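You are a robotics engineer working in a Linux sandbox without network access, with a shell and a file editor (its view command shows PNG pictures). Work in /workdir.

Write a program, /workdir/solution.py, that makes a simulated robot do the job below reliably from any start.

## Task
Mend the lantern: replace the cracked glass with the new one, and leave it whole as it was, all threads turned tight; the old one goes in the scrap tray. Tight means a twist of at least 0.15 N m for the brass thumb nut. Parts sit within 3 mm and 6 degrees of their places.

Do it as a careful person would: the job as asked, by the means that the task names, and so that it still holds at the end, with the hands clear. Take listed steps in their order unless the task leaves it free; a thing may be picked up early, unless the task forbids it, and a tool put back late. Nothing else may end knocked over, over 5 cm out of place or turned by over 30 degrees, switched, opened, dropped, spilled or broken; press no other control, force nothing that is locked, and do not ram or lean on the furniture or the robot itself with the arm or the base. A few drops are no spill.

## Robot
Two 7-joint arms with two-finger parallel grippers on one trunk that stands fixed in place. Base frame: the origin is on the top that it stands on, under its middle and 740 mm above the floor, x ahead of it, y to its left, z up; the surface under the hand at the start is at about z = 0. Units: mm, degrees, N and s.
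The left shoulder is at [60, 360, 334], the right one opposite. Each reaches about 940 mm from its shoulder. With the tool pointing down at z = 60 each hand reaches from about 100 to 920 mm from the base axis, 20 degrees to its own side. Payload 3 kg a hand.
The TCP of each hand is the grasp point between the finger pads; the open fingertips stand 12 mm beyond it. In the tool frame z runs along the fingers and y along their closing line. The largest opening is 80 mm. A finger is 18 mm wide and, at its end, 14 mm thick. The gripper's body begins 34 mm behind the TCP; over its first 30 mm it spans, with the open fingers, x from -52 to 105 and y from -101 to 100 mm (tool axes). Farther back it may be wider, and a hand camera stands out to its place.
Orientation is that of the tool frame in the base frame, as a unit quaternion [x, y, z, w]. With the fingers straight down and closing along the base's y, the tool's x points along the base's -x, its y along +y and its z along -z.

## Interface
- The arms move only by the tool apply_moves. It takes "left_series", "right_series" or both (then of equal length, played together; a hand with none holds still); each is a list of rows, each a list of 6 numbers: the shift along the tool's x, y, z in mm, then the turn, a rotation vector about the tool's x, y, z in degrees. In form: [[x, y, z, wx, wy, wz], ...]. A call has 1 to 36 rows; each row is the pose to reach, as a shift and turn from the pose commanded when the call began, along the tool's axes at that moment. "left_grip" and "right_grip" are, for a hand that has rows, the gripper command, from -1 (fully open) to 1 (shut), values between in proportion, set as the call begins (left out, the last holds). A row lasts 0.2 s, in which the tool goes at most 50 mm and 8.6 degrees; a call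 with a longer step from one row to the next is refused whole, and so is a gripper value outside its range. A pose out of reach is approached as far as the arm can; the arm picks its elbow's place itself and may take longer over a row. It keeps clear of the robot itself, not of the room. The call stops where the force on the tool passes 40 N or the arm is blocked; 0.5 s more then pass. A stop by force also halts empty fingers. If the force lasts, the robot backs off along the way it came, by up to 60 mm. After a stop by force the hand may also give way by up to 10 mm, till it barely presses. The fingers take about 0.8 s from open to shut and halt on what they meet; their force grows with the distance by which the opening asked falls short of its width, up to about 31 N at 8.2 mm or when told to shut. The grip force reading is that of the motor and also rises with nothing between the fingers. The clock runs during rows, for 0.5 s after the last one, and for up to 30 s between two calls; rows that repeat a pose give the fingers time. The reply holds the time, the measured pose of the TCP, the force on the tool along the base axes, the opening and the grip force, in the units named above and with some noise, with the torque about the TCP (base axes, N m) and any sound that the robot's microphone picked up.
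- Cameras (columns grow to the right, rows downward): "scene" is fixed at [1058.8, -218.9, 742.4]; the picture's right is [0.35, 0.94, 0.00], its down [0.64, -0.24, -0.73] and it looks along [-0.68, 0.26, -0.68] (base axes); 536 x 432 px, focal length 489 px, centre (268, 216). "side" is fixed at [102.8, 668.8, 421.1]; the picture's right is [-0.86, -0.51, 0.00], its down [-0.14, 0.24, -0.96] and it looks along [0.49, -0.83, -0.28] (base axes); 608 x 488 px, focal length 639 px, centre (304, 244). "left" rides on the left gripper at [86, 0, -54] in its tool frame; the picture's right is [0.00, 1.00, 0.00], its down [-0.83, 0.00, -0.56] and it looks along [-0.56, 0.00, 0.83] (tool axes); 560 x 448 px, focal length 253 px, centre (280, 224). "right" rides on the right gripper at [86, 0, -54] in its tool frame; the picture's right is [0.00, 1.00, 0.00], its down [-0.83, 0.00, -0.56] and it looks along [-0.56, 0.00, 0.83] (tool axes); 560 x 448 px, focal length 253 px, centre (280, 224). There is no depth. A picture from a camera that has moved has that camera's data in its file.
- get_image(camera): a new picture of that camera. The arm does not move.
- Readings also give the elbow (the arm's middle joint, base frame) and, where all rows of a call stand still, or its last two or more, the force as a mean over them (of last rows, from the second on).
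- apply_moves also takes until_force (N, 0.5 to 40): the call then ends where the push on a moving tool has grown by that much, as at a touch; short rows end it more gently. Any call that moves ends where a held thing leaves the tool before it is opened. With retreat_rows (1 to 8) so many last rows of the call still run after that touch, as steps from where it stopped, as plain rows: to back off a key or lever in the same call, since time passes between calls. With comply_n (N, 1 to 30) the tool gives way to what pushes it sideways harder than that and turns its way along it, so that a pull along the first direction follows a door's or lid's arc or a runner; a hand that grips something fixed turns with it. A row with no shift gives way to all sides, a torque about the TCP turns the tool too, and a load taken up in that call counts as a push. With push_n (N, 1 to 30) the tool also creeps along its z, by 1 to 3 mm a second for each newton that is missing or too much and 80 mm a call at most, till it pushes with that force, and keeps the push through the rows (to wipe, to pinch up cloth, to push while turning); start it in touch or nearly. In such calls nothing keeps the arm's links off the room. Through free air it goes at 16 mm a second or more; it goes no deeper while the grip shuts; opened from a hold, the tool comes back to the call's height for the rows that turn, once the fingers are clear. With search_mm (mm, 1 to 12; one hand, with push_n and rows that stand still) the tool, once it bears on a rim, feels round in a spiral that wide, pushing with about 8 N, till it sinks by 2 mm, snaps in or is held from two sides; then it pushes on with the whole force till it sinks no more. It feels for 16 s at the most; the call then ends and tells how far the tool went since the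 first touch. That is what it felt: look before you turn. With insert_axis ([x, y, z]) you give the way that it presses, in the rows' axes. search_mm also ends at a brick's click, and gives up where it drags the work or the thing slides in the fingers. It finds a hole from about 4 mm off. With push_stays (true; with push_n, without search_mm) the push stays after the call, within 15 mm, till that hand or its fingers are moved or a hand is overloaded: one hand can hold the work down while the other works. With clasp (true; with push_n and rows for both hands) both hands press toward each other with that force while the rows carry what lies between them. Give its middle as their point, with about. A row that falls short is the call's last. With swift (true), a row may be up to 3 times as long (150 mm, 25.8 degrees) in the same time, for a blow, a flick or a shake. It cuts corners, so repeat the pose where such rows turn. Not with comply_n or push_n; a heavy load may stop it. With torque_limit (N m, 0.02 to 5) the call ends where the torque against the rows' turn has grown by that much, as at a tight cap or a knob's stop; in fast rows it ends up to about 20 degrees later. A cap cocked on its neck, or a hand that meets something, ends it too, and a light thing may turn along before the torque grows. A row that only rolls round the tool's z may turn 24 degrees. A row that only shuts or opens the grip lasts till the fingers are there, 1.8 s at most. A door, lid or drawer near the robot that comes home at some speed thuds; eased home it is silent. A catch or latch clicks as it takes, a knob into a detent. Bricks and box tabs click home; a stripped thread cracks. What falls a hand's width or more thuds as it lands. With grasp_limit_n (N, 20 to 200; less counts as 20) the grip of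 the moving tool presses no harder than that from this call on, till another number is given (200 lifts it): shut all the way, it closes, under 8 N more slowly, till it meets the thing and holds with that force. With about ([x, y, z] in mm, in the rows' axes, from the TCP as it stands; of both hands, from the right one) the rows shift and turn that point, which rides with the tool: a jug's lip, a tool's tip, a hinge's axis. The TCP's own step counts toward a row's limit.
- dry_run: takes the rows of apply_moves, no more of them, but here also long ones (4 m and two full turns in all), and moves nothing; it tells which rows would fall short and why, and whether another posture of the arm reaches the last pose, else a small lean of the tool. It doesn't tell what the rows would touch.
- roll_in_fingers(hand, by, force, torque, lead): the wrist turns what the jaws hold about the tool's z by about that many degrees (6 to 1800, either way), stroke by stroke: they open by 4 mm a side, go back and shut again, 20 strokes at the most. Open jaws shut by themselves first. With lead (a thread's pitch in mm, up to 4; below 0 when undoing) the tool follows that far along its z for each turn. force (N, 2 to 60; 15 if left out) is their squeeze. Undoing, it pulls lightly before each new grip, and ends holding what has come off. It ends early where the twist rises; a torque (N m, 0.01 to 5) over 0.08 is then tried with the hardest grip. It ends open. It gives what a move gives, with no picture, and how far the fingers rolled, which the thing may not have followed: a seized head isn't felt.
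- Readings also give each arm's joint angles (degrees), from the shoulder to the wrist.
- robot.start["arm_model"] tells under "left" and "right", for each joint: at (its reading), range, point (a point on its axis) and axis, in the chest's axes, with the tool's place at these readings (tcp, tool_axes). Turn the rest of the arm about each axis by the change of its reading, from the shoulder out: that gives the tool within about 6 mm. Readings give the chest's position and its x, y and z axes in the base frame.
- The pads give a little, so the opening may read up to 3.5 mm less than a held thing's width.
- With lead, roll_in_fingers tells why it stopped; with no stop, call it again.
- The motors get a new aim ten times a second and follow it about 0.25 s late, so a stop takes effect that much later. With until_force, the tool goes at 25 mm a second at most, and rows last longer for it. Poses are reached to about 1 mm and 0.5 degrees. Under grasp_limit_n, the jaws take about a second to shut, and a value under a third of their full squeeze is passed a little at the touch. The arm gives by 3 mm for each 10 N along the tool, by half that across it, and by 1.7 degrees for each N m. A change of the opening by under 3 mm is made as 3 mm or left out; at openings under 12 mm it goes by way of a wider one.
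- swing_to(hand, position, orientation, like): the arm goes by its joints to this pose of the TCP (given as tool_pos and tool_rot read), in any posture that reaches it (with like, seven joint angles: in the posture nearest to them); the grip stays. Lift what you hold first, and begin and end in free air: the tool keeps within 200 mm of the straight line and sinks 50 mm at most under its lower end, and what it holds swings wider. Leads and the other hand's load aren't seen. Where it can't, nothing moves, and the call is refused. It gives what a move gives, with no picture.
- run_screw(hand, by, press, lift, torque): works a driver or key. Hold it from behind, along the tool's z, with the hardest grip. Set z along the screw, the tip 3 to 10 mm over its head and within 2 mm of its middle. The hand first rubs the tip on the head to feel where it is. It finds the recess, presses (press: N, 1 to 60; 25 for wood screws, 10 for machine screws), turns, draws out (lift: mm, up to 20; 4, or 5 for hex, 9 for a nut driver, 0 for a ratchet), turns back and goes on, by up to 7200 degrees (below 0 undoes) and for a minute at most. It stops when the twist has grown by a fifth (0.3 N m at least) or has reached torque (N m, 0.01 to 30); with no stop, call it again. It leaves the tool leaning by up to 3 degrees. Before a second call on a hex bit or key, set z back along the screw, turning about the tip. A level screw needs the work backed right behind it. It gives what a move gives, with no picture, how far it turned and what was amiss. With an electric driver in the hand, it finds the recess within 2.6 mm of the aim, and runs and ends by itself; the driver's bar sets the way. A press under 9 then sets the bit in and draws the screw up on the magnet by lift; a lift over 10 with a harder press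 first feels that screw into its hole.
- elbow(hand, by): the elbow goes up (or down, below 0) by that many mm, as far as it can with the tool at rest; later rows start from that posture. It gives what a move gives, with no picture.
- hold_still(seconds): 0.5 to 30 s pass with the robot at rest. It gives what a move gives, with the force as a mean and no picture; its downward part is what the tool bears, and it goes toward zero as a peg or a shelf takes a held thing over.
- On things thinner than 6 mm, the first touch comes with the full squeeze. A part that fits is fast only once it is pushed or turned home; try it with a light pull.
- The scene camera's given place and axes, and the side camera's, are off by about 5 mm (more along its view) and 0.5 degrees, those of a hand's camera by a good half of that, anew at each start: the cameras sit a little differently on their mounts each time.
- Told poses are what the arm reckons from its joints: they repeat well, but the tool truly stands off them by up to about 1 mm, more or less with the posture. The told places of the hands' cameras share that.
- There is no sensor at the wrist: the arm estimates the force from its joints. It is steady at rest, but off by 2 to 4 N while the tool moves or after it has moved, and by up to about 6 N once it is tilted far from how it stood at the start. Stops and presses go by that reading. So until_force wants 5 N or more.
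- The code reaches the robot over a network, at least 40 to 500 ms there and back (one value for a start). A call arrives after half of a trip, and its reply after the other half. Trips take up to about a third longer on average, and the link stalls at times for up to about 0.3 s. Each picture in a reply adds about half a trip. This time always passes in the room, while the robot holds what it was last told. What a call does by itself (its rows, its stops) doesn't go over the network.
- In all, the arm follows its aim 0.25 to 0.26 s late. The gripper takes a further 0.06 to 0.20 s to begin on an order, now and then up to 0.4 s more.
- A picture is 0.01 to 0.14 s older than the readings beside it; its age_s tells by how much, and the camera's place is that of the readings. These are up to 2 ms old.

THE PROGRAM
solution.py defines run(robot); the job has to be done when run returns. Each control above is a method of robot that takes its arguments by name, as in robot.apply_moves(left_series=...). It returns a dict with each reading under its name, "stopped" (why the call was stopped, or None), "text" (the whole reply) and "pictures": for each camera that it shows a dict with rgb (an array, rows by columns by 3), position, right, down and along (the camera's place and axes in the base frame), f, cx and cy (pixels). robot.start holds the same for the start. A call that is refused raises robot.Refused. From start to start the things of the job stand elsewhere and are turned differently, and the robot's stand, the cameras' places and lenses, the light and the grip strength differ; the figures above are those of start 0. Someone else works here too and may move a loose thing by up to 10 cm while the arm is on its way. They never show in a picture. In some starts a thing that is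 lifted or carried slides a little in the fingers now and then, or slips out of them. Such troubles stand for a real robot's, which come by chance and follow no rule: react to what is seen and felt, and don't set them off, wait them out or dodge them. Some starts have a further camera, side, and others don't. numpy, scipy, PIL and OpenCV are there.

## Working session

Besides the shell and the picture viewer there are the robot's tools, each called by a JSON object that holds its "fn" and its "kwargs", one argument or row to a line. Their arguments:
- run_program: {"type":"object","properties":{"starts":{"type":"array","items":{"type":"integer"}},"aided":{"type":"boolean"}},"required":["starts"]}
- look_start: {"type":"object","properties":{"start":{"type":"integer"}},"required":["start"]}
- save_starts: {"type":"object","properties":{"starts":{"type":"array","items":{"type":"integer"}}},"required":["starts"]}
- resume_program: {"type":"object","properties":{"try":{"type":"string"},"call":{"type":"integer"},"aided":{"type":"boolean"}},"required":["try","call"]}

Start 0 reads:
time_s: 0.0
left_tool_pos: [616.1, 259.3, 330.1]
left_tool_rot: [0.0, 1.0, 0.0, 0.0]
left_contact_force: [0.0, -0.1, 0.1]
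left_wrist_torque: [0.03, -0.01, -0.03]
left_grip_width: 79.9
left_grasp_force: 0.0
left_joint angles: [6.6, 3.1, 3.7, 115.0, -0.2, 62.0, 10.4]
left_elbow: [158.0, 343.0, 644.9]
right_tool_pos: [478.0, -227.7, 380.6]
right_tool_rot: [0.0, 1.0, 0.0, 0.0]
right_contact_force: [0.0, 0.0, 0.0]
right_wrist_torque: [0.0, 0.01, 0.01]
right_grip_width: 79.9
right_grasp_force: 0.0
right_joint angles: [6.3, -21.3, 10.1, 133.5, 3.9, 67.5, 14.3]
right_elbow: [20.0, -350.0, 658.0]
chest position: [0.2, -0.1, 334.0]
chest axes: [[1.0, -0.0002, 0.0], [0.0002, 1.0, 0.0], [0.0, 0.0, 1.0]]
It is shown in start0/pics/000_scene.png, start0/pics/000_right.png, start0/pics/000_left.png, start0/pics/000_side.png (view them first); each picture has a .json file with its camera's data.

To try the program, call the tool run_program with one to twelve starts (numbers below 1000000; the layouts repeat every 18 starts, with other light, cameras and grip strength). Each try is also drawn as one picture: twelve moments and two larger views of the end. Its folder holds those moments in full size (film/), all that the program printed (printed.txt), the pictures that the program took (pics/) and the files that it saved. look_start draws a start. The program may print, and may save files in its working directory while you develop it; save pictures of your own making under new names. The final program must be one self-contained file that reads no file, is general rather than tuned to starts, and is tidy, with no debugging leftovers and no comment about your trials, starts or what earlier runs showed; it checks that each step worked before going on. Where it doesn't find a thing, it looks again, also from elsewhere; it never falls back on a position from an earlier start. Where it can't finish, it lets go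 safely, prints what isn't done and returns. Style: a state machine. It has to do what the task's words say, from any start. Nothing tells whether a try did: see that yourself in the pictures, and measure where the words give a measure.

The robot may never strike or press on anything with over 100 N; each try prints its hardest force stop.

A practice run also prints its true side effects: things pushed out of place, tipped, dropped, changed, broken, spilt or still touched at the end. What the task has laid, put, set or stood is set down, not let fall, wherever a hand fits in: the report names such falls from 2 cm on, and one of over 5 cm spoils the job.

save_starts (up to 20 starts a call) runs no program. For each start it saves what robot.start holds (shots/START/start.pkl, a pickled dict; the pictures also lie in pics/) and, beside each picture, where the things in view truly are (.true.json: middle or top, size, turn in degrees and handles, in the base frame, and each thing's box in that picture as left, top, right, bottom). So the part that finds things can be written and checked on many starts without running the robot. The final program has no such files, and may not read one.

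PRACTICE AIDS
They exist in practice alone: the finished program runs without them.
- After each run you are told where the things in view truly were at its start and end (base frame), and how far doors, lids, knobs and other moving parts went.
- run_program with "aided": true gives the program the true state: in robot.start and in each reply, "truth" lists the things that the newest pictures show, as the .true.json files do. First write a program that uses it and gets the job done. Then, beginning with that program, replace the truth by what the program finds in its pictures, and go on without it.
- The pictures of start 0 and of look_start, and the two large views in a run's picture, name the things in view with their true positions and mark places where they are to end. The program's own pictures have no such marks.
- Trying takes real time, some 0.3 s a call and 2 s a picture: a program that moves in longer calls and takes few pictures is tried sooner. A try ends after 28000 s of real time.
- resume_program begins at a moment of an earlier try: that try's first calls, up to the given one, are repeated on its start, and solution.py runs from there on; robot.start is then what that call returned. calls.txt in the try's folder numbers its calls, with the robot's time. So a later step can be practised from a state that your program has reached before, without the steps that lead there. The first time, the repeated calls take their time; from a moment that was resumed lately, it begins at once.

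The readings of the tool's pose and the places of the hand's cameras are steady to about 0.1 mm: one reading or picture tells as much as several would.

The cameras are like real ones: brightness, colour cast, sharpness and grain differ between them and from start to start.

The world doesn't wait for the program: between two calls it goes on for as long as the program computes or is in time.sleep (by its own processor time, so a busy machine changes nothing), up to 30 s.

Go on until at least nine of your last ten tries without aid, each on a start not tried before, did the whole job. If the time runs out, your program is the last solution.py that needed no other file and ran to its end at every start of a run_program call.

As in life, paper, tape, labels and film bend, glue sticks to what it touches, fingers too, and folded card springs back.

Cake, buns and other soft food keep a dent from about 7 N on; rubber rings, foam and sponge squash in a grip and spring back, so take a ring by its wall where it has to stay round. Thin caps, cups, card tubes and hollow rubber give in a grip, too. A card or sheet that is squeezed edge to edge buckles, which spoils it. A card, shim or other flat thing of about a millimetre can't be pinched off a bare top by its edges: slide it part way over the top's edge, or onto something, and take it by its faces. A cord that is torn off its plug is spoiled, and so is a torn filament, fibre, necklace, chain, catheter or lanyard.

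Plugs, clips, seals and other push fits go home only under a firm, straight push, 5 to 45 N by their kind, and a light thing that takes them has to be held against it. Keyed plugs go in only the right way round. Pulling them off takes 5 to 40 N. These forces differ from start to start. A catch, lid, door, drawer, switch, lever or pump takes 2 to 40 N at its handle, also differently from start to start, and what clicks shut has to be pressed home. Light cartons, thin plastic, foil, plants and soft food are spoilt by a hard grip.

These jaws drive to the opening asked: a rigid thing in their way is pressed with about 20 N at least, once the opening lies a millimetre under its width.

```bash
cd /workdir; ls -laR . | head -60; cat start0/pics/*.json
```

```text
.:
total 16
drwxr-xr-x  4 agent agent 4096 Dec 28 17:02 .
drwxr-xr-x 22 root  root  4096 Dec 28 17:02 ..
drwxr-xr-x  2 agent agent 4096 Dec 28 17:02 pics
drwxr-xr-x  3 agent agent 4096 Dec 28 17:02 start0

./pics:
total 8
drwxr-xr-x 2 agent agent 4096 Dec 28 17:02 .
drwxr-xr-x 4 agent agent 4096 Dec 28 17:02 ..

./start0:
total 12
drwxr-xr-x 3 agent agent 4096 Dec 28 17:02 .
drwxr-xr-x 4 agent agent 4096 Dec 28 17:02 ..
drwxr-xr-x 2 agent agent 4096 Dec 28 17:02 pics

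./start0/pics:
total 1596
drwxr-xr-x 2 agent agent   4096 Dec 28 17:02 .
drwxr-xr-x 3 agent agent   4096 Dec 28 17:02 ..
-rw-r--r-- 1 agent agent    193 Jan  1  1970 000_left.json
-rw-r--r-- 1 agent agent 362925 Jan  1  1970 000_left.png
-rw-r--r-- 1 agent agent    192 Jan  1  1970 000_right.json
-rw-r--r-- 1 agent agent 385973 Jan  1  1970 000_right.png
-rw-r--r-- 1 agent agent    193 Jan  1  1970 000_scene.json
-rw-r--r-- 1 agent agent 343664 Jan  1  1970 000_scene.png
-rw-r--r-- 1 agent agent    196 Jan  1  1970 000_side.json
-rw-r--r-- 1 agent agent 510745 Jan  1  1970 000_side.png
{"position": [529.7, 258.7, 384.3], "right": [0.001, 1.0, -0.0008], "down": [0.8272, -0.0004, 0.5619], "along": [0.5619, -0.0012, -0.8272], "f": 253.3, "cx": 280.0, "cy": 224.0, "age_s": 0.039}{"position": [392.2, -227.5, 434.5], "right": [0.0002, 1.0, -0.0017], "down": [0.8264, 0.0008, 0.563], "along": [0.563, -0.0016, -0.8264], "f": 253.3, "cx": 280.0, "cy": 224.0, "age_s": 0.017}{"position": [1058.8, -218.9, 742.4], "right": [0.3521, 0.936, 0.0], "down": [0.6407, -0.241, -0.729], "along": [-0.6823, 0.2566, -0.6845], "f": 489.2, "cx": 268.0, "cy": 216.0, "age_s": 0.048}{"position": [102.8, 668.8, 421.1], "right": [-0.8618, -0.5072, 0.0], "down": [-0.1439, 0.2445, -0.9589], "along": [0.4864, -0.8264, -0.2837], "f": 639.0, "cx": 304.0, "cy": 244.0, "age_s": 0.032}
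```

View /workdir/start0/pics/000_scene.png

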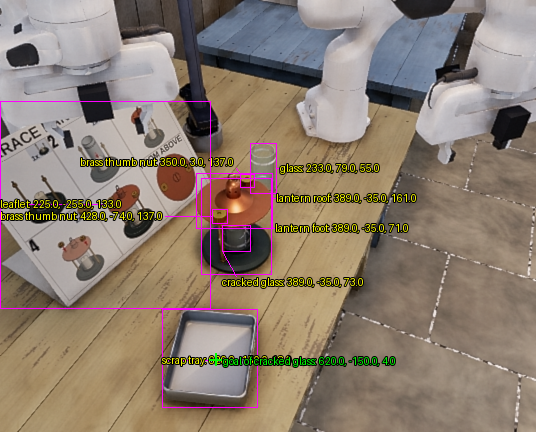

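View /workdir/start0/pics/000_side.png

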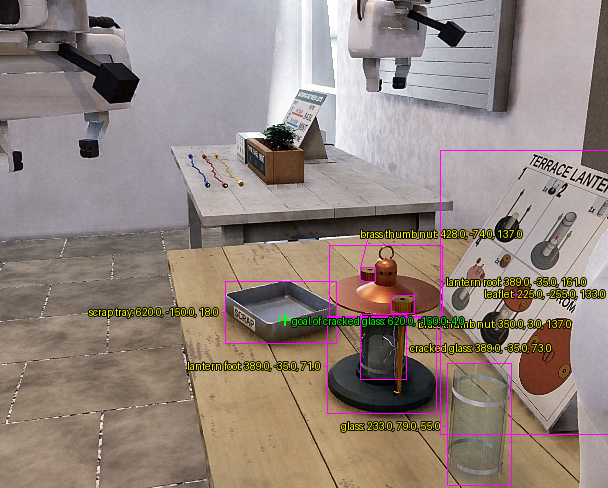

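View /workdir/start0/pics/000_left.png

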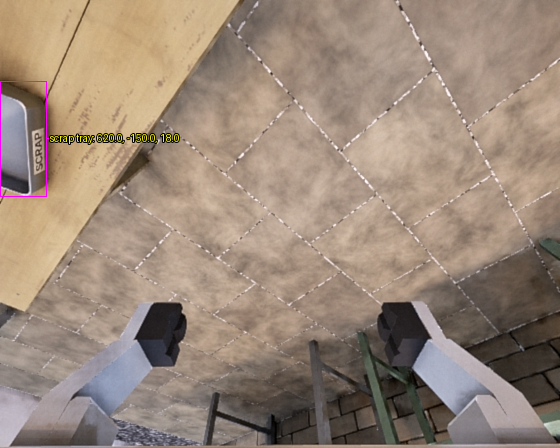

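View /workdir/start0/pics/000_right.png

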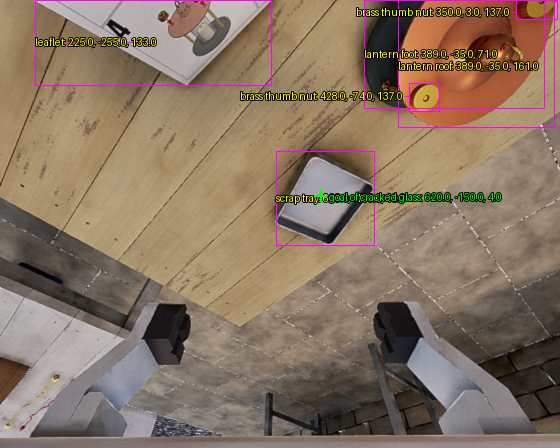

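{"fn": "save_starts", "kwargs": {
  "starts": [0,1,2,3,4,5,6,7,8,9,10,11,12,13,14,15,16,17]
}}

```text
shots/0: start.pkl, pics/000_scene.true.json, pics/000_right.true.json, pics/000_left.true.json, pics/000_side.true.json
shots/1: start.pkl, pics/000_scene.true.json, pics/000_right.true.json, pics/000_left.true.json, pics/000_side.true.json
shots/2: start.pkl, pics/000_scene.true.json, pics/000_right.true.json, pics/000_left.true.json, pics/000_side.true.json
shots/3: start.pkl, pics/000_scene.true.json, pics/000_right.true.json, pics/000_left.true.json, pics/000_side.true.json
shots/4: start.pkl, pics/000_scene.true.json, pics/000_right.true.json, pics/000_left.true.json, pics/000_side.true.json
shots/5: start.pkl, pics/000_scene.true.json, pics/000_right.true.json, pics/000_left.true.json, pics/000_side.true.json
shots/6: start.pkl, pics/000_scene.true.json, pics/000_right.true.json, pics/000_left.true.json, pics/000_side.true.json
shots/7: start.pkl, pics/000_scene.true.json, pics/000_right.true.json, pics/000_left.true.json, pics/000_side.true.json
shots/8: start.pkl, pics/000_scene.true.json, pics/000_right.true.json, pics/000_left.true.json, pics/000_side.true.json
shots/9: start.pkl, pics/000_scene.true.json, pics/000_right.true.json, pics/000_left.true.json, pics/000_side.true.json
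shots/10: start.pkl, pics/000_scene.true.json, pics/000_right.true.json, pics/000_left.true.json, pics/000_side.true.json
shots/11: start.pkl, pics/000_scene.true.json, pics/000_right.true.json, pics/000_left.true.json, pics/000_side.true.json
shots/12: start.pkl, pics/000_scene.true.json, pics/000_right.true.json, pics/000_left.true.json, pics/000_side.true.json
shots/13: start.pkl, pics/000_scene.true.json, pics/000_right.true.json, pics/000_left.true.json, pics/000_side.true.json
shots/14: start.pkl, pics/000_scene.true.json, pics/000_right.true.json, pics/000_left.true.json, pics/000_side.true.json
shots/15: start.pkl, pics/000_scene.true.json, pics/000_right.true.json, pics/000_left.true.json, pics/000_side.true.json
shots/16: start.pkl, pics/000_scene.true.json, pics/000_right.true.json, pics/000_left.true.json, pics/000_side.true.json
shots/17: start.pkl, pics/000_scene.true.json, pics/000_right.true.json, pics/000_left.true.json, pics/000_side.true.json
```

```bash
cd /workdir; ls -R shots | head -40; nproc; free -g; python3 -c "import cv2,scipy,numpy,sys;print(cv2.__version__,scipy.__version__,numpy.__version__,sys.version)"; pip list 2>/dev/null
```

```text
shots:
0
1
10
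11
12
13
14
15
16
17
2
3
4
5
6
7
8
9

shots/0:
pics
start.pkl

shots/0/pics:
000_left.json
000_left.png
000_left.true.json
000_right.json
000_right.png
000_right.true.json
000_scene.json
000_scene.png
000_scene.true.json
000_side.json
000_side.png
000_side.true.json

shots/1:
pics
2
               total        used        free      shared  buff/cache   available
Mem:               3           0           3           0           0           3
Swap:              0           0           0
4.12.0 1.16.1 2.3.5 3.13.15 (main, Aug  5 2026, 12:25:43) [GCC 15.3.0]
```

```bash
cd /workdir; cat shots/0/pics/000_scene.true.json; echo; python3 -c "
import pickle
d=pickle.load(open('shots/0/start.pkl','rb'))
for k,v in d.items():
    if k=='pictures':
        for c,p in v.items(): print(c,{a:(b.shape if hasattr(b,'shape') and a=='rgb' else b) for a,b in p.items()})
    else: print(k,repr(v))
"
```

```text
{"time_s": 0.0, "things": [{"name": "glass", "centre": [233.0, 79.0, 55.0], "size": [56.0, 55.0, 110.0], "yaw": 7.0, "tilt": 0, "foot_top_z": [0.0, 110.0], "box": [250, 143, 276, 193]}, {"name": "lantern roof", "centre": [389.0, -35.0, 161.0], "size": [140.0, 140.0, 65.0], "yaw": 135.0, "tilt": 0, "foot_top_z": [128.0, 193.0], "box": [196, 173, 272, 228]}, {"name": "brass thumb nut", "centre": [428.0, -74.0, 137.0], "size": [25.0, 25.0, 12.0], "yaw": 135.0, "tilt": 0, "foot_top_z": [131.0, 143.0], "box": [212, 209, 227, 223]}, {"name": "brass thumb nut", "centre": [350.0, 3.0, 137.0], "size": [25.0, 25.0, 12.0], "yaw": 135.0, "tilt": 0, "foot_top_z": [131.0, 143.0], "box": [240, 174, 254, 187]}, {"name": "cracked glass", "centre": [389.0, -35.0, 73.0], "size": [56.0, 55.0, 110.0], "yaw": 135.0, "tilt": 0, "foot_top_z": [18.0, 128.0], "box": [222, 225, 250, 251]}, {"name": "lantern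 scrap", "top": [620.0, -150.0, 4.0], "size": [144.0, 124.0], "yaw": 154.0}, {"name": "leaflet", "centre": [225.0, -255.0, 133.0], "size": [420.0, 193.0, 265.0], "yaw": 126.0, "tilt": 0, "foot_top_z": [0.0, 265.0], "box": [0, 101, 210, 308]}, {"name": "scrap tray", "centre": [620.0, -150.0, 18.0], "size": [150.0, 130.0, 35.0], "yaw": 154.0, "tilt": 0, "foot_top_z": [0.0, 35.0], "box": [162, 309, 257, 407]}, {"name": "lantern foot", "centre": [389.0, -35.0, 71.0], "size": [142.0, 142.0, 142.0], "yaw": 135.0, "tilt": 0, "foot_top_z": [0.0, 142.0], "box": [201, 178, 271, 274]}]}
stopped None
text 'time_s: 0.0\nleft_tool_pos: [616.1, 259.3, 330.1]\nleft_tool_rot: [0.0, 1.0, 0.0, 0.0]\nleft_contact_force: [0.0, -0.1, 0.1]\nleft_wrist_torque: [0.03, -0.01, -0.03]\nleft_grip_width: 79.9\nleft_grasp_force: 0.0\nleft_joint angles: [6.6, 3.1, 3.7, 115.0, -0.2, 62.0, 10.4]\nleft_elbow: [158.0, 343.0, 644.9]\nright_tool_pos: [478.0, -227.7, 380.6]\nright_tool_rot: [0.0, 1.0, 0.0, 0.0]\nright_contact_force: [0.0, 0.0, 0.0]\nright_wrist_torque: [0.0, 0.01, 0.01]\nright_grip_width: 79.9\nright_grasp_force: 0.0\nright_joint angles: [6.3, -21.3, 10.1, 133.5, 3.9, 67.5, 14.3]\nright_elbow: [20.0, -350.0, 658.0]\nchest position: [0.2, -0.1, 334.0]\nchest axes: [[1.0, -0.0002, 0.0], [0.0002, 1.0, 0.0], [0.0, 0.0, 1.0]]'
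time_s 0.0
left_tool_pos [616.1, 259.3, 330.1]
left_tool_rot [0.0, 1.0, 0.0, 0.0]
left_contact_force [0.0, -0.1, 0.1]
left_wrist_torque [0.03, -0.01, -0.03]
left_grip_width 79.9
left_grasp_force 0.0
left_joint angles [6.6, 3.1, 3.7, 115.0, -0.2, 62.0, 10.4]
left_elbow [158.0, 343.0, 644.9]
right_tool_pos [478.0, -227.7, 380.6]
right_tool_rot [0.0, 1.0, 0.0, 0.0]
right_contact_force [0.0, 0.0, 0.0]
right_wrist_torque [0.0, 0.01, 0.01]
right_grip_width 79.9
right_grasp_force 0.0
right_joint angles [6.3, -21.3, 10.1, 133.5, 3.9, 67.5, 14.3]
right_elbow [20.0, -350.0, 658.0]
chest position [0.2, -0.1, 334.0]
chest axes [[1.0, -0.0002, 0.0], [0.0002, 1.0, 0.0], [0.0, 0.0, 1.0]]
scene {'position': array([1058.8, -218.9,  742.4]), 'right': array([0.3521, 0.936 , 0.    ]), 'down': array([ 0.6407, -0.241 , -0.729 ]), 'along': array([-0.6823,  0.2566, -0.6845]), 'f': 489.2, 'cx': 268.0, 'cy': 216.0, 'age_s': 0.048, 'rgb': (432, 536, 3)}
right {'position': array([ 392.2, -227.5,  434.5]), 'right': array([ 2.0e-04,  1.0e+00, -1.7e-03]), 'down': array([8.264e-01, 8.000e-04, 5.630e-01]), 'along': array([ 0.563 , -0.0016, -0.8264]), 'f': 253.3, 'cx': 280.0, 'cy': 224.0, 'age_s': 0.017, 'rgb': (448, 560, 3)}
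left {'position': array([529.7, 258.7, 384.3]), 'right': array([ 1.e-03,  1.e+00, -8.e-04]), 'down': array([ 8.272e-01, -4.000e-04,  5.619e-01]), 'along': array([ 0.5619, -0.0012, -0.8272]), 'f': 253.3, 'cx': 280.0, 'cy': 224.0, 'age_s': 0.039, 'rgb': (448, 560, 3)}
side {'position': array([102.8, 668.8, 421.1]), 'right': array([-0.8618, -0.5072,  0.    ]), 'down': array([-0.1439,  0.2445, -0.9589]), 'along': array([ 0.4864, -0.8264, -0.2837]), 'f': 639.0, 'cx': 304.0, 'cy': 244.0, 'age_s': 0.032, 'rgb': (488, 608, 3)}
arm_model {'left': {'at': [6.62, 3.12, 3.69, 114.96, -0.25, 61.96, 10.39], 'range': [[-164.0, 164.0], [-99.0, 99.0], [-164.0, 164.0], [6.0, 174.0], [-164.0, 164.0], [-33.0, 179.0], [-209.0, 119.0]], 'point': [[60.0, 360.0, 0.0], [60.0, 360.0, 0.0], [77.1, 358.0, 315.6], [158.1, 343.3, 311.1], [529.6, 275.4, 203.2], [529.6, 275.4, 203.2], [616.1, 259.5, 96.1]], 'axis': [[0.0, 0.0, -1.0], [0.1153, 0.9933, 0.0], [-0.054, 0.0063, -0.9985], [0.1788, 0.9839, -0.0035], [-0.8678, 0.1594, 0.4706], [0.1808, 0.9835, 0.0003], [0.0004, -0.0004, 1.0]], 'slides': [False, False, False, False, False, False, False], 'tcp': [616.1, 259.6, -3.9], 'tool_axes': [[-1.0, 0.0004, 0.0004], [0.0004, 1.0, 0.0004], [-0.0004, 0.0004, -1.0]]}, 'right': {'at': [6.34, -21.28, 10.13, 133.47, 3.9, 67.53, 14.25], 'range': [[-164.0, 164.0], [-99.0, 99.0], [-164.0, 164.0], [6.0, 174.0], [-164.0, 164.0], [-33.0, 179.0], [-209.0, 119.0]], 'point': [[60.0, -360.0, 0.0], [60.0, -360.0, 0.0], [-54.0, -372.7, 294.5], [19.6, -349.9, 324.0], [392.6, -249.1, 253.5], [392.6, -249.1, 253.5], [478.0, -227.5, 146.5]], 'axis': [[0.0, 0.0, 1.0], [-0.1104, 0.9939, 0.0], [-0.3608, -0.0401, 0.9318], [-0.2715, 0.9603, -0.0638], [0.8958, 0.2279, -0.3817], [-0.2469, 0.969, -0.001], [0.0008, -0.0008, -1.0]], 'slides':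 [False, False, False, False, False, False, False], 'tcp': [478.1, -227.6, 46.5], 'tool_axes': [[-1.0, -0.0008, -0.0008], [-0.0008, 1.0, -0.0008], [0.0008, -0.0008, -1.0]]}}
```

```bash
cd /workdir; mkdir -p v; python3 -c "
from PIL import Image
import os
for cam in ['scene','side']:
  for part in range(2):
    ims=[Image.open(f'shots/{i}/pics/000_{cam}.png') for i in range(part*9,part*9+9)]
    w,h=ims[0].size
    W=Image.new('RGB',(w*3,h*3))
    for k,im in enumerate(ims): W.paste(im,((k%3)*w,(k//3)*h))
    W.save(f'v/{cam}{part}.png')
"
```

```text
(no output)
```

View /workdir/v/scene0.png

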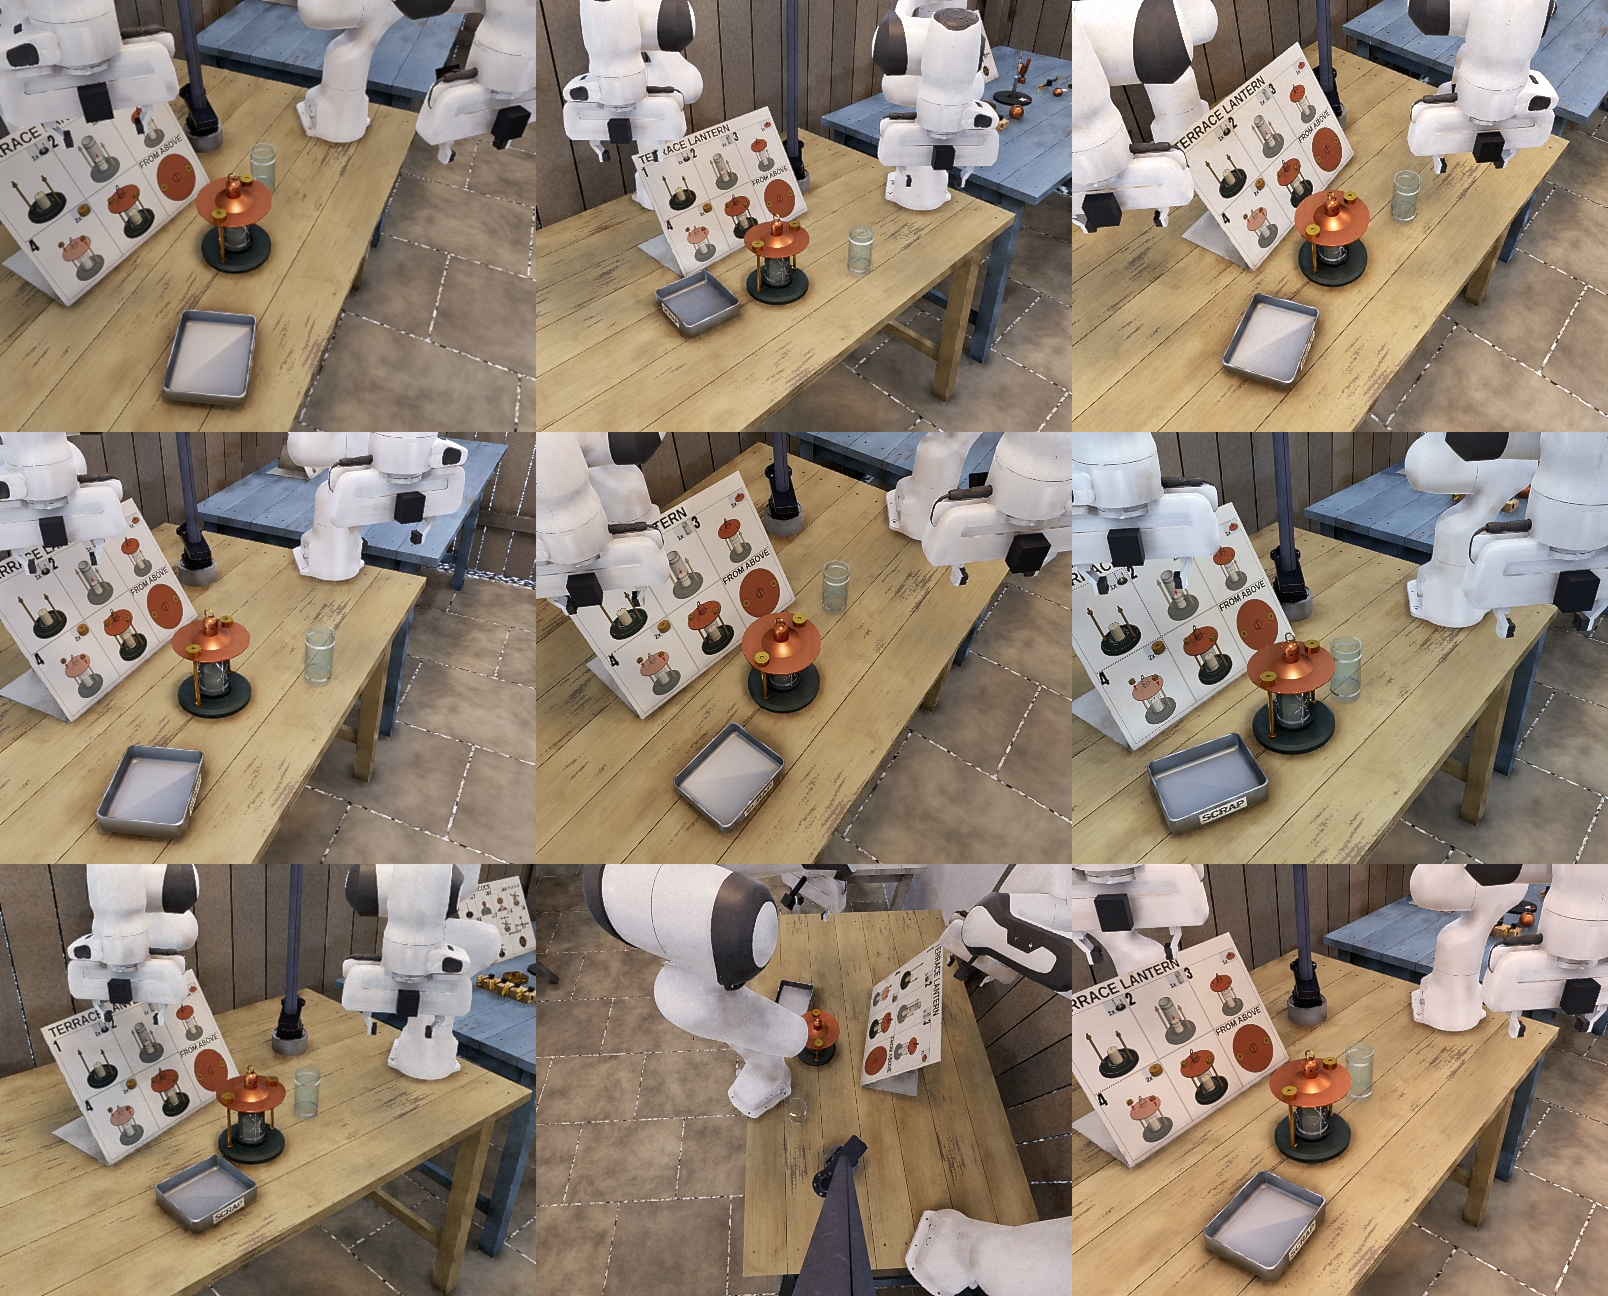

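View /workdir/v/scene1.png

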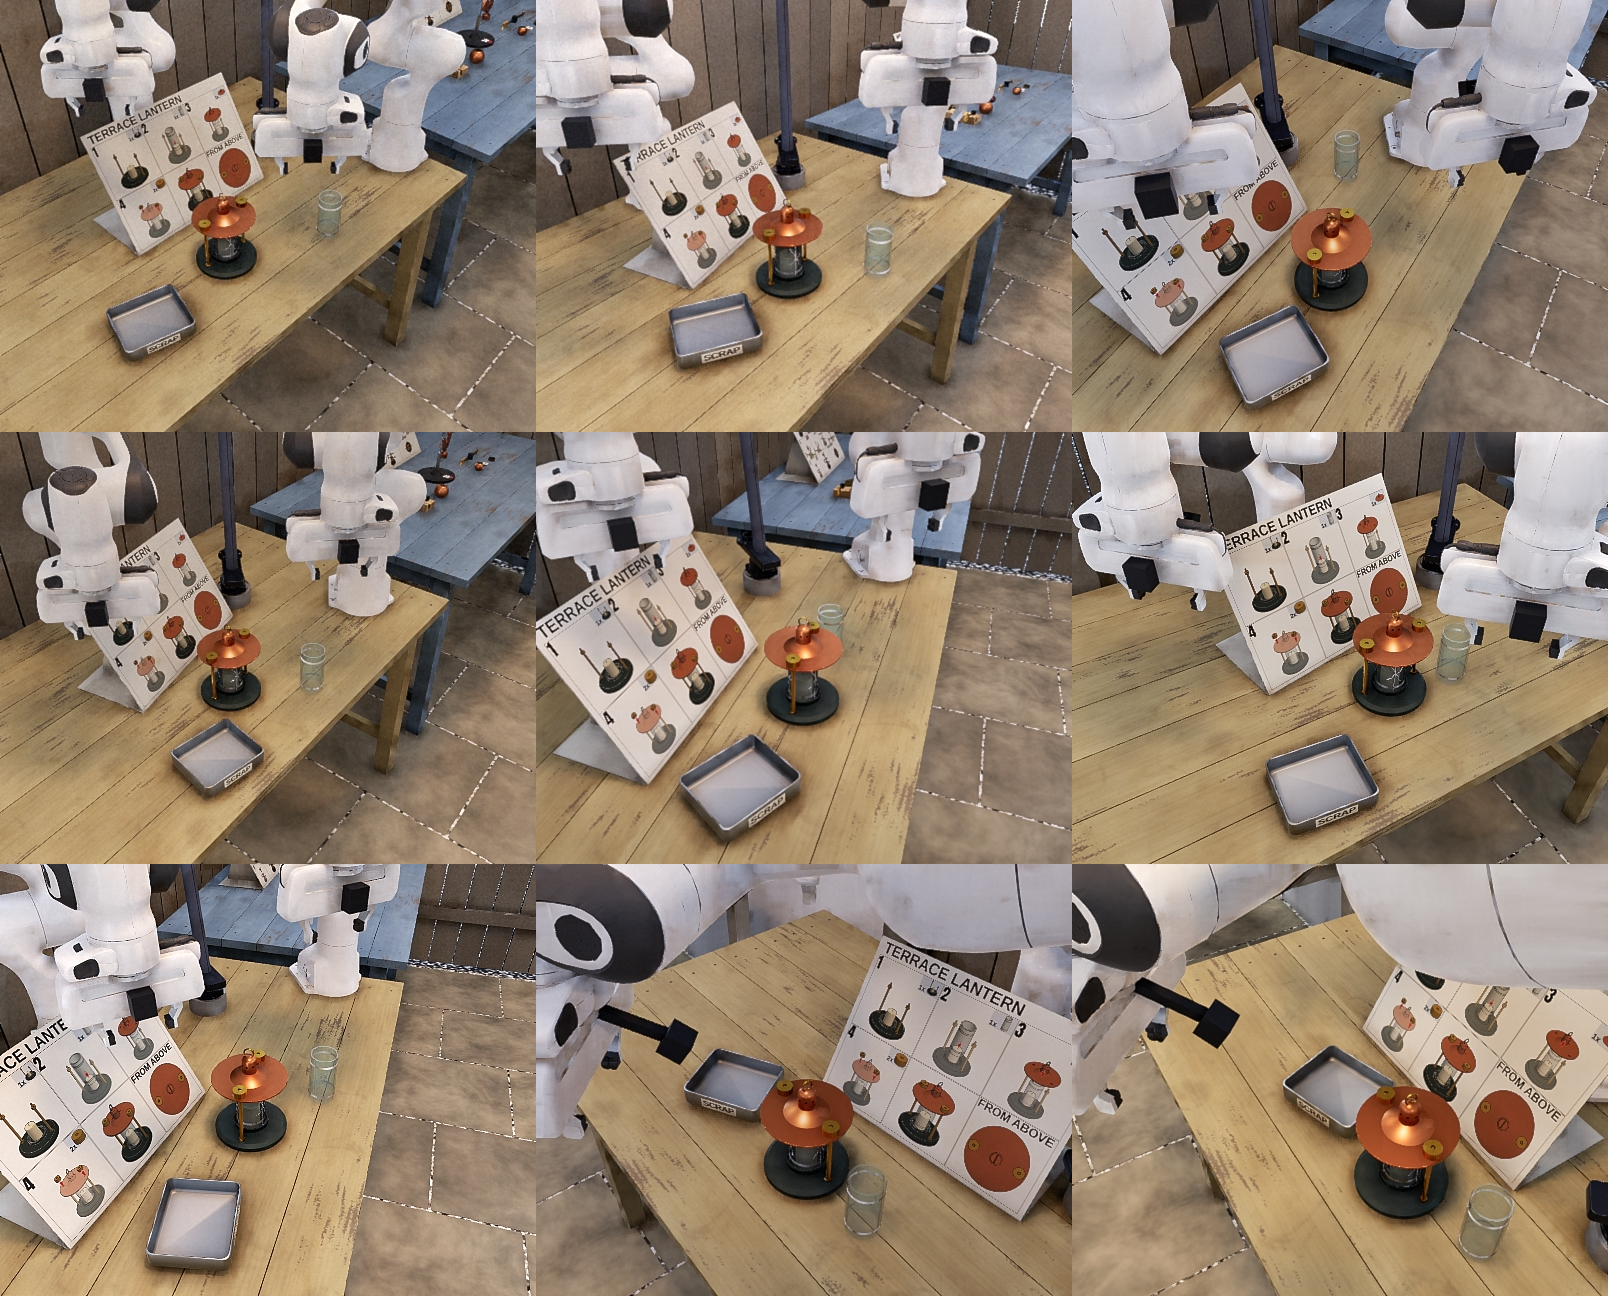

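```bash
cd /workdir; python3 -c "
import json,pickle
for i in range(18):
    th={}
    for cam in ['scene','side','left','right']:
        try: t=json.load(open(f'shots/{i}/pics/000_{cam}.true.json'))['things']
        except Exception as e: continue
        for x in t:
            th[(x['name'],tuple(x.get('centre',x.get('top'))))]=x
    d=pickle.load(open(f'shots/{i}/start.pkl','rb'))
    print('---',i,d['left_tool_pos'],d['right_tool_pos'],d['chest position'], d['scene']['position'])
    for k,x in sorted(th.items()):
        if x['name']!='lantern scrap': print('  ',x['name'],[int(a) for a in k[1]],[int(a) for a in x['size']],int(x['yaw']))
"
```

```text
Traceback (most recent call last):
  File "<string>", line 11, in <module>
    print('---',i,d['left_tool_pos'],d['right_tool_pos'],d['chest position'], d['scene']['position'])
                                                                              ~^^^^^^^^^
KeyError: 'scene'
```

```bash
cd /workdir; python3 -c "
import json,pickle
for i in range(18):
    th={}
    for cam in ['scene','side','left','right']:
        try: t=json.load(open(f'shots/{i}/pics/000_{cam}.true.json'))['things']
        except Exception as e: continue
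        for x in t:
            th[(x['name'],tuple(x.get('centre',x.get('top'))))]=x
    d=pickle.load(open(f'shots/{i}/start.pkl','rb'))
    print('---',i,d['left_tool_pos'],d['right_tool_pos'],d['chest position'], d['pictures']['scene']['position'], list(d['pictures']), d['pictures']['left']['f'],d['pictures']['right']['f'])
    print('   ',' | '.join(f\"{x['name'][:12]} {[int(a) for a in k[1]]} {int(x['yaw'])}\" for k,x in sorted(th.items()) if x['name'] not in('lantern scrap','cracked glass','lantern roof')))
    print('   ',set((x['name'][-4:],tuple(x['size'])) for x in th.values()) if i in(0,5,11) else '')
"
```

```text
--- 0 [616.1, 259.3, 330.1] [478.0, -227.7, 380.6] [0.2, -0.1, 334.0] [1058.8 -218.9  742.4] ['scene', 'right', 'left', 'side'] 253.3 253.3
    brass thumb  [350, 3, 137] 135 | brass thumb  [428, -74, 137] 135 | glass [233, 79, 55] 7 | lantern foot [389, -35, 71] 135 | leaflet [225, -255, 133] 126 | scrap tray [620, -150, 18] 154
    {('tray', (150.0, 130.0, 35.0)), ('flet', (420.0, 193.0, 265.0)), ('foot', (142.0, 142.0, 142.0)), ('lass', (56.0, 55.0, 110.0)), (' nut', (25.0, 25.0, 12.0)), ('crap', (144.0, 124.0)), ('roof', (140.0, 140.0, 65.0))}
--- 1 [605.4, 248.0, 353.4] [567.5, -288.8, 384.1] [-0.1, 0.1, 334.1] [1530.4   -5.1  853. ] ['scene', 'right', 'left', 'side'] 253.3 253.3
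    brass thumb  [421, 4, 137] 135 | brass thumb  [499, -74, 137] 135 | glass [400, 156, 55] -89 | scrap tray [539, -205, 18] 38
    
--- 2 [541.9, 170.6, 315.0] [606.9, -331.6, 319.7] [0.1, -0.1, 334.1] [1097.   -93.7  825.2] ['scene', 'right', 'left', 'side'] 253.3 253.3
    brass thumb  [421, 3, 137] 135 | brass thumb  [498, -74, 137] 135 | glass [354, 132, 55] 0 | lantern foot [460, -35, 71] 135 | scrap tray [639, -162, 18] 156
    
--- 3 [648.4, 177.7, 353.1] [497.6, -290.2, 318.6] [-0.0, 0.1, 334.0] [1331.8 -232.8  696.5] ['scene', 'right', 'left', 'side'] 253.3 253.3
    brass thumb  [456, -32, 137] 135 | brass thumb  [534, -110, 137] 135 | glass [506, 138, 55] 4 | lantern foot [495, -71, 71] 135 | leaflet [279, -258, 133] 135 | scrap tray [712, -217, 18] 155
    
--- 4 [640.0, 190.8, 393.7] [529.6, -321.0, 313.9] [0.0, 0.1, 333.9] [1057.7 -130.8  828.4] ['scene', 'right', 'left', 'side'] 253.3 253.3
    brass thumb  [456, -32, 137] 135 | brass thumb  [534, -110, 137] 135 | glass [306, 70, 55] 52 | lantern foot [495, -71, 71] 135 | leaflet [330, -237, 133] 128 | scrap tray [680, -188, 18] 132
    
--- 5 [637.5, 234.7, 338.3] [482.5, -222.1, 348.2] [-0.0, -0.2, 334.0] [1162.3  -94.3  696.4] ['scene', 'right', 'left', 'side'] 253.3 253.3
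    brass thumb  [350, 3, 137] 135 | brass thumb  [428, -74, 137] 135 | glass [314, 68, 55] 97 | lantern foot [389, -35, 71] 135 | leaflet [193, -219, 133] 135 | scrap tray [508, -179, 18] 110
    {('tray', (150.0, 130.0, 35.0)), ('flet', (420.0, 193.0, 265.0)), ('foot', (142.0, 142.0, 142.0)), ('lass', (56.0, 55.0, 110.0)), (' nut', (25.0, 25.0, 12.0)), ('crap', (144.0, 124.0)), ('roof', (140.0, 140.0, 65.0))}
--- 6 [554.6, 233.4, 334.5] [544.8, -232.0, 324.5] [-0.1, 0.1, 334.1] [1479.9  133.1  759.9] ['scene', 'right', 'left', 'side'] 253.3 253.3
    brass thumb  [421, 3, 137] 135 | brass thumb  [498, -74, 137] 135 | glass [328, 70, 55] 119 | lantern foot [460, -35, 71] 135 | leaflet [344, -286, 133] 150 | scrap tray [641, -92, 18] 140
    
--- 7 [433.9, 512.9, 337.2] [554.7, 77.0, 313.7] [-0.0, -0.0, 334.0] [-118.    38.8  883.9] ['scene', 'right', 'left', 'side'] 253.3 253.3
    brass thumb  [209, 279, 137] -135 | brass thumb  [286, 357, 137] -135 | glass [23, 198, 55] -44 | lantern foot [247, 318, 71] -135 | leaflet [470, 137, 133] -149 | scrap tray [337, 510, 18] -150
    
--- 8 [633.4, 271.5, 316.7] [520.7, -260.7, 404.9] [-0.0, 0.1, 334.0] [1191.8  -96.8  671.8] ['scene', 'right', 'left', 'side'] 253.3 253.3
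    brass thumb  [421, 3, 137] 135 | brass thumb  [498, -74, 137] 135 | glass [344, 71, 55] 122 | leaflet [279, -276, 133] 135 | scrap tray [659, -127, 18] 142
    
--- 9 [555.9, 68.3, 327.7] [441.2, -322.2, 389.8] [0.0, -0.1, 334.0] [1460.7  -24.6  973. ] ['scene', 'right', 'left', 'side'] 253.3 253.3
    brass thumb  [421, -67, 137] 135 | brass thumb  [499, -145, 137] 135 | glass [373, 139, 55] 82 | lantern foot [460, -106, 71] 135 | leaflet [232, -231, 133] 135 | scrap tray [659, -253, 18] 120
    
--- 10 [589.3, 171.3, 382.6] [621.4, -319.6, 355.5] [0.0, -0.1, 334.0] [1311.3  -89.8  647.8] ['scene', 'right', 'left', 'side'] 253.3 253.3
    brass thumb  [421, 3, 137] 135 | brass thumb  [498, -74, 137] 135 | glass [456, 156, 55] -150 | lantern foot [460, -35, 71] 135 | scrap tray [617, -183, 18] 104
    
--- 11 [518.0, 216.5, 363.1] [530.9, -182.8, 402.9] [-0.1, -0.0, 334.0] [ 950.6 -105.   818.1] ['scene', 'right', 'left', 'side'] 253.3 253.3
    brass thumb  [350, 74, 137] 135 | brass thumb  [428, -4, 137] 135 | glass [106, 143, 55] 78 | lantern foot [389, 35, 71] 135 | leaflet [261, -190, 133] 131 | scrap tray [526, -98, 18] 106
    {('tray', (150.0, 130.0, 35.0)), ('foot', (142.0, 142.0, 142.0)), ('flet', (420.0, 193.0, 265.0)), ('lass', (56.0, 55.0, 110.0)), (' nut', (25.0, 25.0, 12.0)), ('crap', (144.0, 124.0)), ('roof', (140.0, 140.0, 65.0))}
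--- 12 [502.5, 175.1, 378.7] [552.1, -256.7, 319.4] [0.0, -0.0, 334.1] [1427.8  -69.8  945.8] ['scene', 'right', 'left', 'side'] 253.3 253.3
    brass thumb  [350, 3, 137] 135 | brass thumb  [428, -74, 137] 135 | glass [396, 155, 55] -115 | lantern foot [389, -35, 71] 135 | leaflet [210, -202, 133] 147 | scrap tray [603, -77, 18] 125
    
--- 13 [540.9, 31.7, 361.9] [416.2, -371.3, 328.7] [-0.1, 0.2, 333.9] [1118.3 -446.1  654.6] ['scene', 'right', 'left', 'side'] 253.3 253.3
    brass thumb  [421, -67, 137] 135 | brass thumb  [498, -145, 137] 135 | glass [343, 17, 55] -150 | lantern foot [460, -106, 71] 135 | leaflet [323, -333, 133] 133 | scrap tray [611, -290, 18] 106
    
--- 14 [585.0, 142.4, 335.2] [586.1, -328.4, 311.1] [-0.1, -0.1, 333.9] [1131.6   70.1  785.3] ['scene', 'right', 'left', 'side'] 253.3 253.3
    brass thumb  [350, 4, 137] 135 | brass thumb  [428, -74, 137] 135 | glass [319, 72, 55] 102 | lantern foot [389, -35, 71] 135 | leaflet [240, -212, 133] 146 | scrap tray [635, -96, 18] 128
    
--- 15 [483.1, 43.6, 391.5] [476.5, -290.0, 306.8] [-0.0, 0.0, 334.1] [1129.  -428.4  731.3] ['scene', 'right', 'left', 'side'] 253.3 253.3
    brass thumb  [421, -67, 137] 135 | brass thumb  [498, -145, 137] 135 | glass [445, 69, 55] -163 | lantern foot [460, -106, 71] 135 | leaflet [369, -372, 133] 126 | scrap tray [628, -291, 18] 147
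    
--- 16 [642.1, 201.5, 384.3] [473.9, -232.9, 405.4] [-0.0, 0.0, 334.0] [394.9 580.9 784.5] ['scene', 'right', 'left', 'side'] 253.3 253.3
    brass thumb  [421, 3, 137] 135 | brass thumb  [498, -74, 137] 135 | glass [363, 68, 55] -171 | lantern foot [460, -35, 71] 135 | leaflet [229, -167, 133] 142 | scrap tray [611, -198, 18] 164
    
--- 17 [560.4, 153.9, 375.0] [572.1, -320.7, 316.0] [0.1, 0.0, 334.0] [283.9 477.1 754.6] ['scene', 'right', 'left', 'side'] 253.3 253.3
    brass thumb  [279, 4, 137] 135 | brass thumb  [357, -74, 137] 135 | glass [194, 44, 55] 175 | leaflet [234, -270, 133] 136 | scrap tray [451, -172, 18] 154
    
```

```bash
cd /workdir; python3 -c "
from PIL import Image
a=Image.open('shots/16/pics/000_scene.png').crop((200,60,536,400)).resize((1008,1020),Image.LANCZOS)
b=Image.open('shots/0/pics/000_side.png').crop((300,200,560,488)).resize((920,1020),Image.LANCZOS)
W=Image.new('RGB',(1928,1020));W.paste(a,(0,0));W.paste(b,(1008,0));W.save('v/a.png')
"
```

```text
(no output)
```

View /workdir/v/a.png

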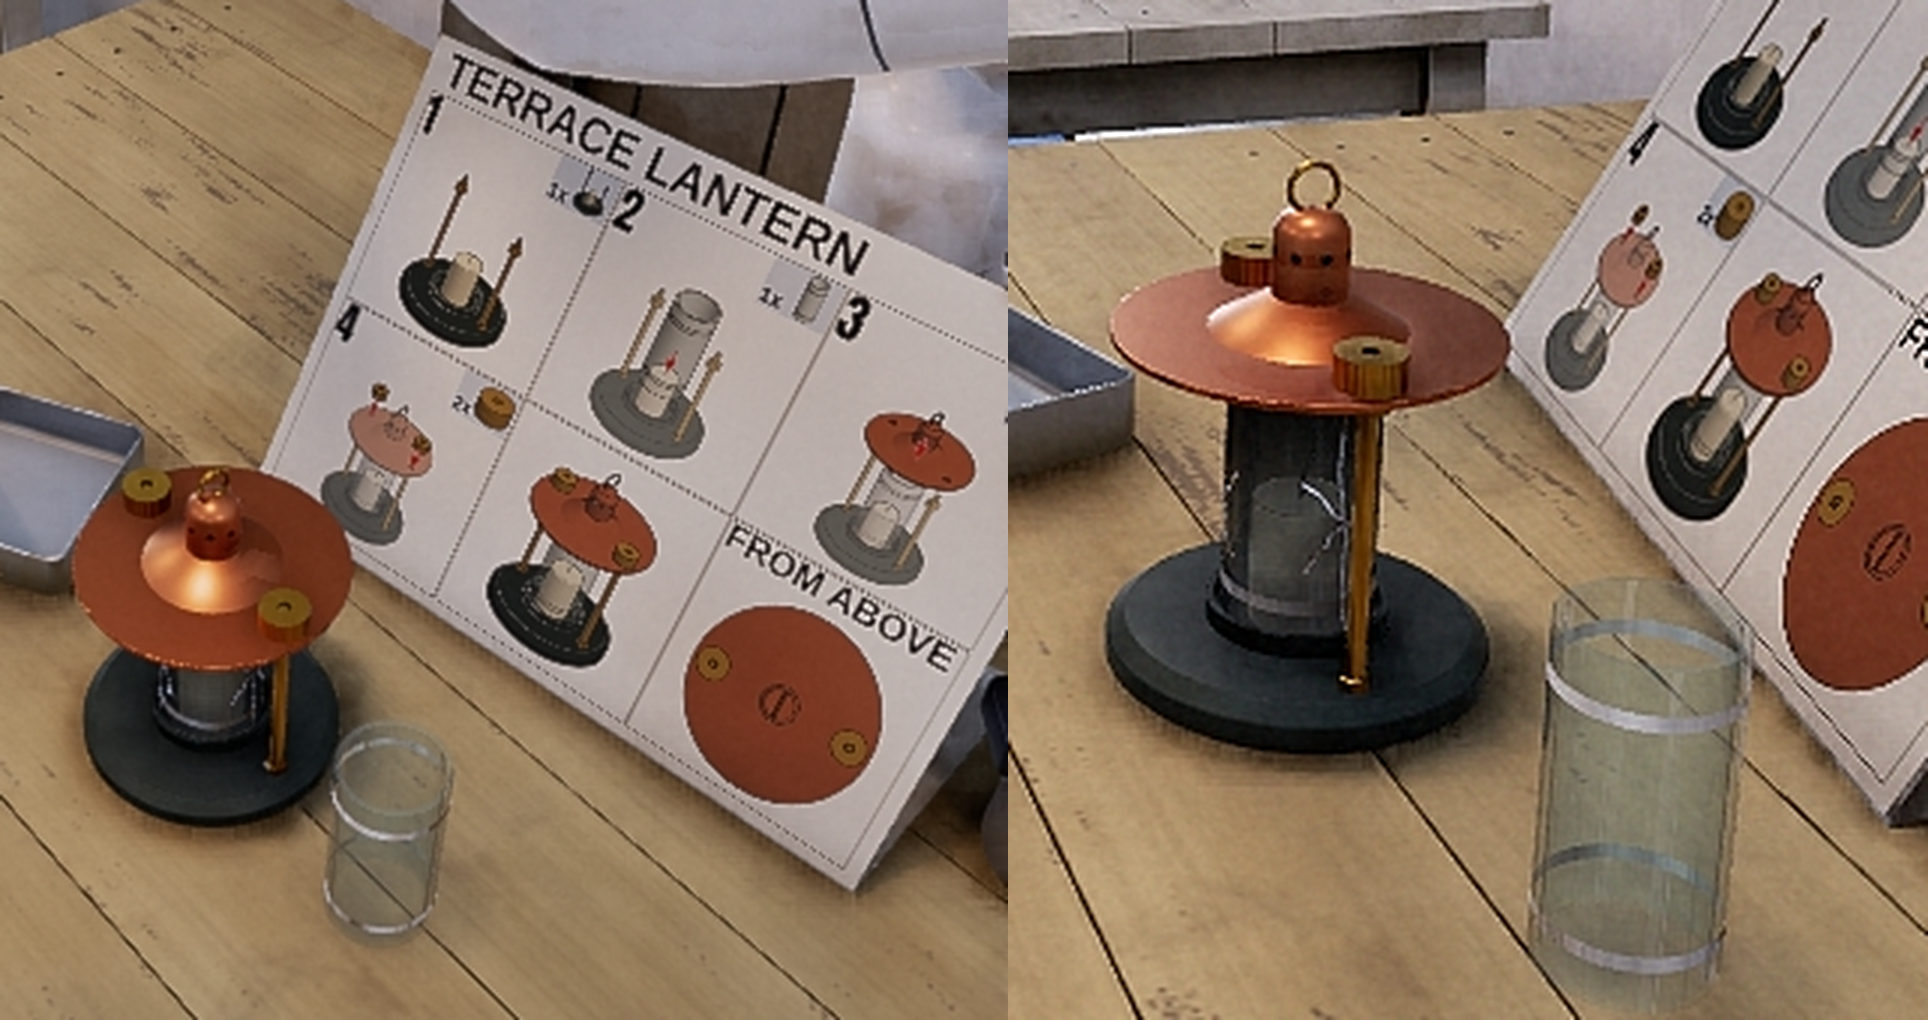

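```bash
mkdir -p /workdir/dev && cd /workdir/dev && cat > xlib.py <<'EOF'
import numpy as np, pickle, time
from scipy.spatial.transform import Rotation as Rot

def down(yaw):
    """tool pointing down; yaw = direction (deg) in which the camera looks (tool -x)"""
    return Rot.from_euler('z', yaw, degrees=True) * Rot.from_quat([0,1,0,0])

class X:
    def __init__(s, robot):
        s.r = robot; s.last = robot.start; s.log=[]; s.n=0
    def call(s, name, show=False, **k):
        try:
            r = getattr(s.r, name)(**k)
        except s.r.Refused as e:
            print('REFUSED', name, e); return None
        s.n+=1
        if 'left_tool_pos' in r or 'right_tool_pos' in r:
            s.last = {**s.last, **r}
        if show: print('>>', s.n, name, {a:b for a,b in k.items() if 'series' not in a}, '\n', r['text'], '\nkeys', list(r), list(r.get('pictures',{})))
        return r
    def pose(s,h):
        return np.array(s.last[h+'_tool_pos']), Rot.from_quat(s.last[h+'_tool_rot'])
    def st(s,h,tag=''):
        l=s.last; p,R=s.pose(h)
        m=R.as_matrix()
        print(f"[{s.n}] {tag} t={l['time_s']} p={p} yaw={np.degrees(np.arctan2(-m[1,0],-m[0,0])):.1f} zax={np.round(m[:,2],3)} F={l[h+'_contact_force']} T={l[h+'_wrist_torque']} w={l[h+'_grip_width']} g={l[h+'_grasp_force']} q={l[h+'_joint angles']} stop={l['stopped']}")
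    def move(s,h,p=None,R=None,step=30,astep=7,hold=1,grip=None,show=False,**k):
        p0,R0=s.pose(h)
        p=p0 if p is None else np.array(p,float); R=R0 if R is None else R
        d=R0.inv().apply(p-p0); w=(R0.inv()*R).as_rotvec(degrees=True)
        n=max(1,int(np.ceil(max(np.linalg.norm(d)/step,np.linalg.norm(w)/astep))))
        if n+hold>36:
            s.move(h,(p0+p)/2,R0*Rot.from_rotvec(w/2,degrees=True),step,astep,0,grip,show,**k)
            return s.move(h,p,R,step,astep,hold,grip,show,**k)
        rows=[[float(v) for v in np.r_[d,w]*min(1,(i+1)/n)] for i in range(n+hold)]
        k[h+'_series']=rows
        if grip is not None: k[h+'_grip']=grip
        return s.call('apply_moves',show=show,**k)
    def grip(s,h,width,n=1,show=False,**k):
        k[h+'_series']=[[0]*6]*n; k[h+'_grip']=float(np.clip(1-width/40,-1,1))
        return s.call('apply_moves',show=show,**k)
    def pic(s,cam,tag=''):
        r=s.call('get_image',camera=cam)
        s.log.append(dict(tag=tag,cam=cam,pic=r['pictures'][cam],state={k:v for k,v in s.last.items() if k not in('pictures','arm_model')}))
        return r['pictures'][cam]
    def save(s):
        pickle.dump(s.log,open('log.pkl','wb'))
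    def truth(s,name):
        t=s.last['truth']
        t=t['things'] if isinstance(t,dict) else t
        return [x for x in t if x['name']==name]
EOF
cat > e1.py <<'EOF'
def run(robot):
    x=X(robot)
    print(type(robot.start['truth']), [m for m in dir(robot) if not m.startswith('_')])
    c=np.array([389,-35,0.])
    x.move('right',[520,-420,400],show=True)
    x.move('left',c+[0,0,330],down(-45),show=True)
    x.call('get_image',camera='left',show=True)
    x.call('dry_run',left_series=[[0,0,100,0,0,0],[-500,0,100,0,0,0]],show=True)
    x.call('hold_still',seconds=0.5,show=True)
    for yaw in (-45,-90,-135,0,45):
        x.move('left',c+[0,0,300],down(yaw)); x.st('left'); x.pic('left')
        x.move('left',c+[0,0,225],down(yaw)); x.st('left'); x.pic('left')
        x.move('left',c+[0,0,300],down(yaw))
    x.pic('scene'); x.pic('side')
    x.save()
EOF
cat xlib.py e1.py > ../solution.py
```

```text
(no output)
```

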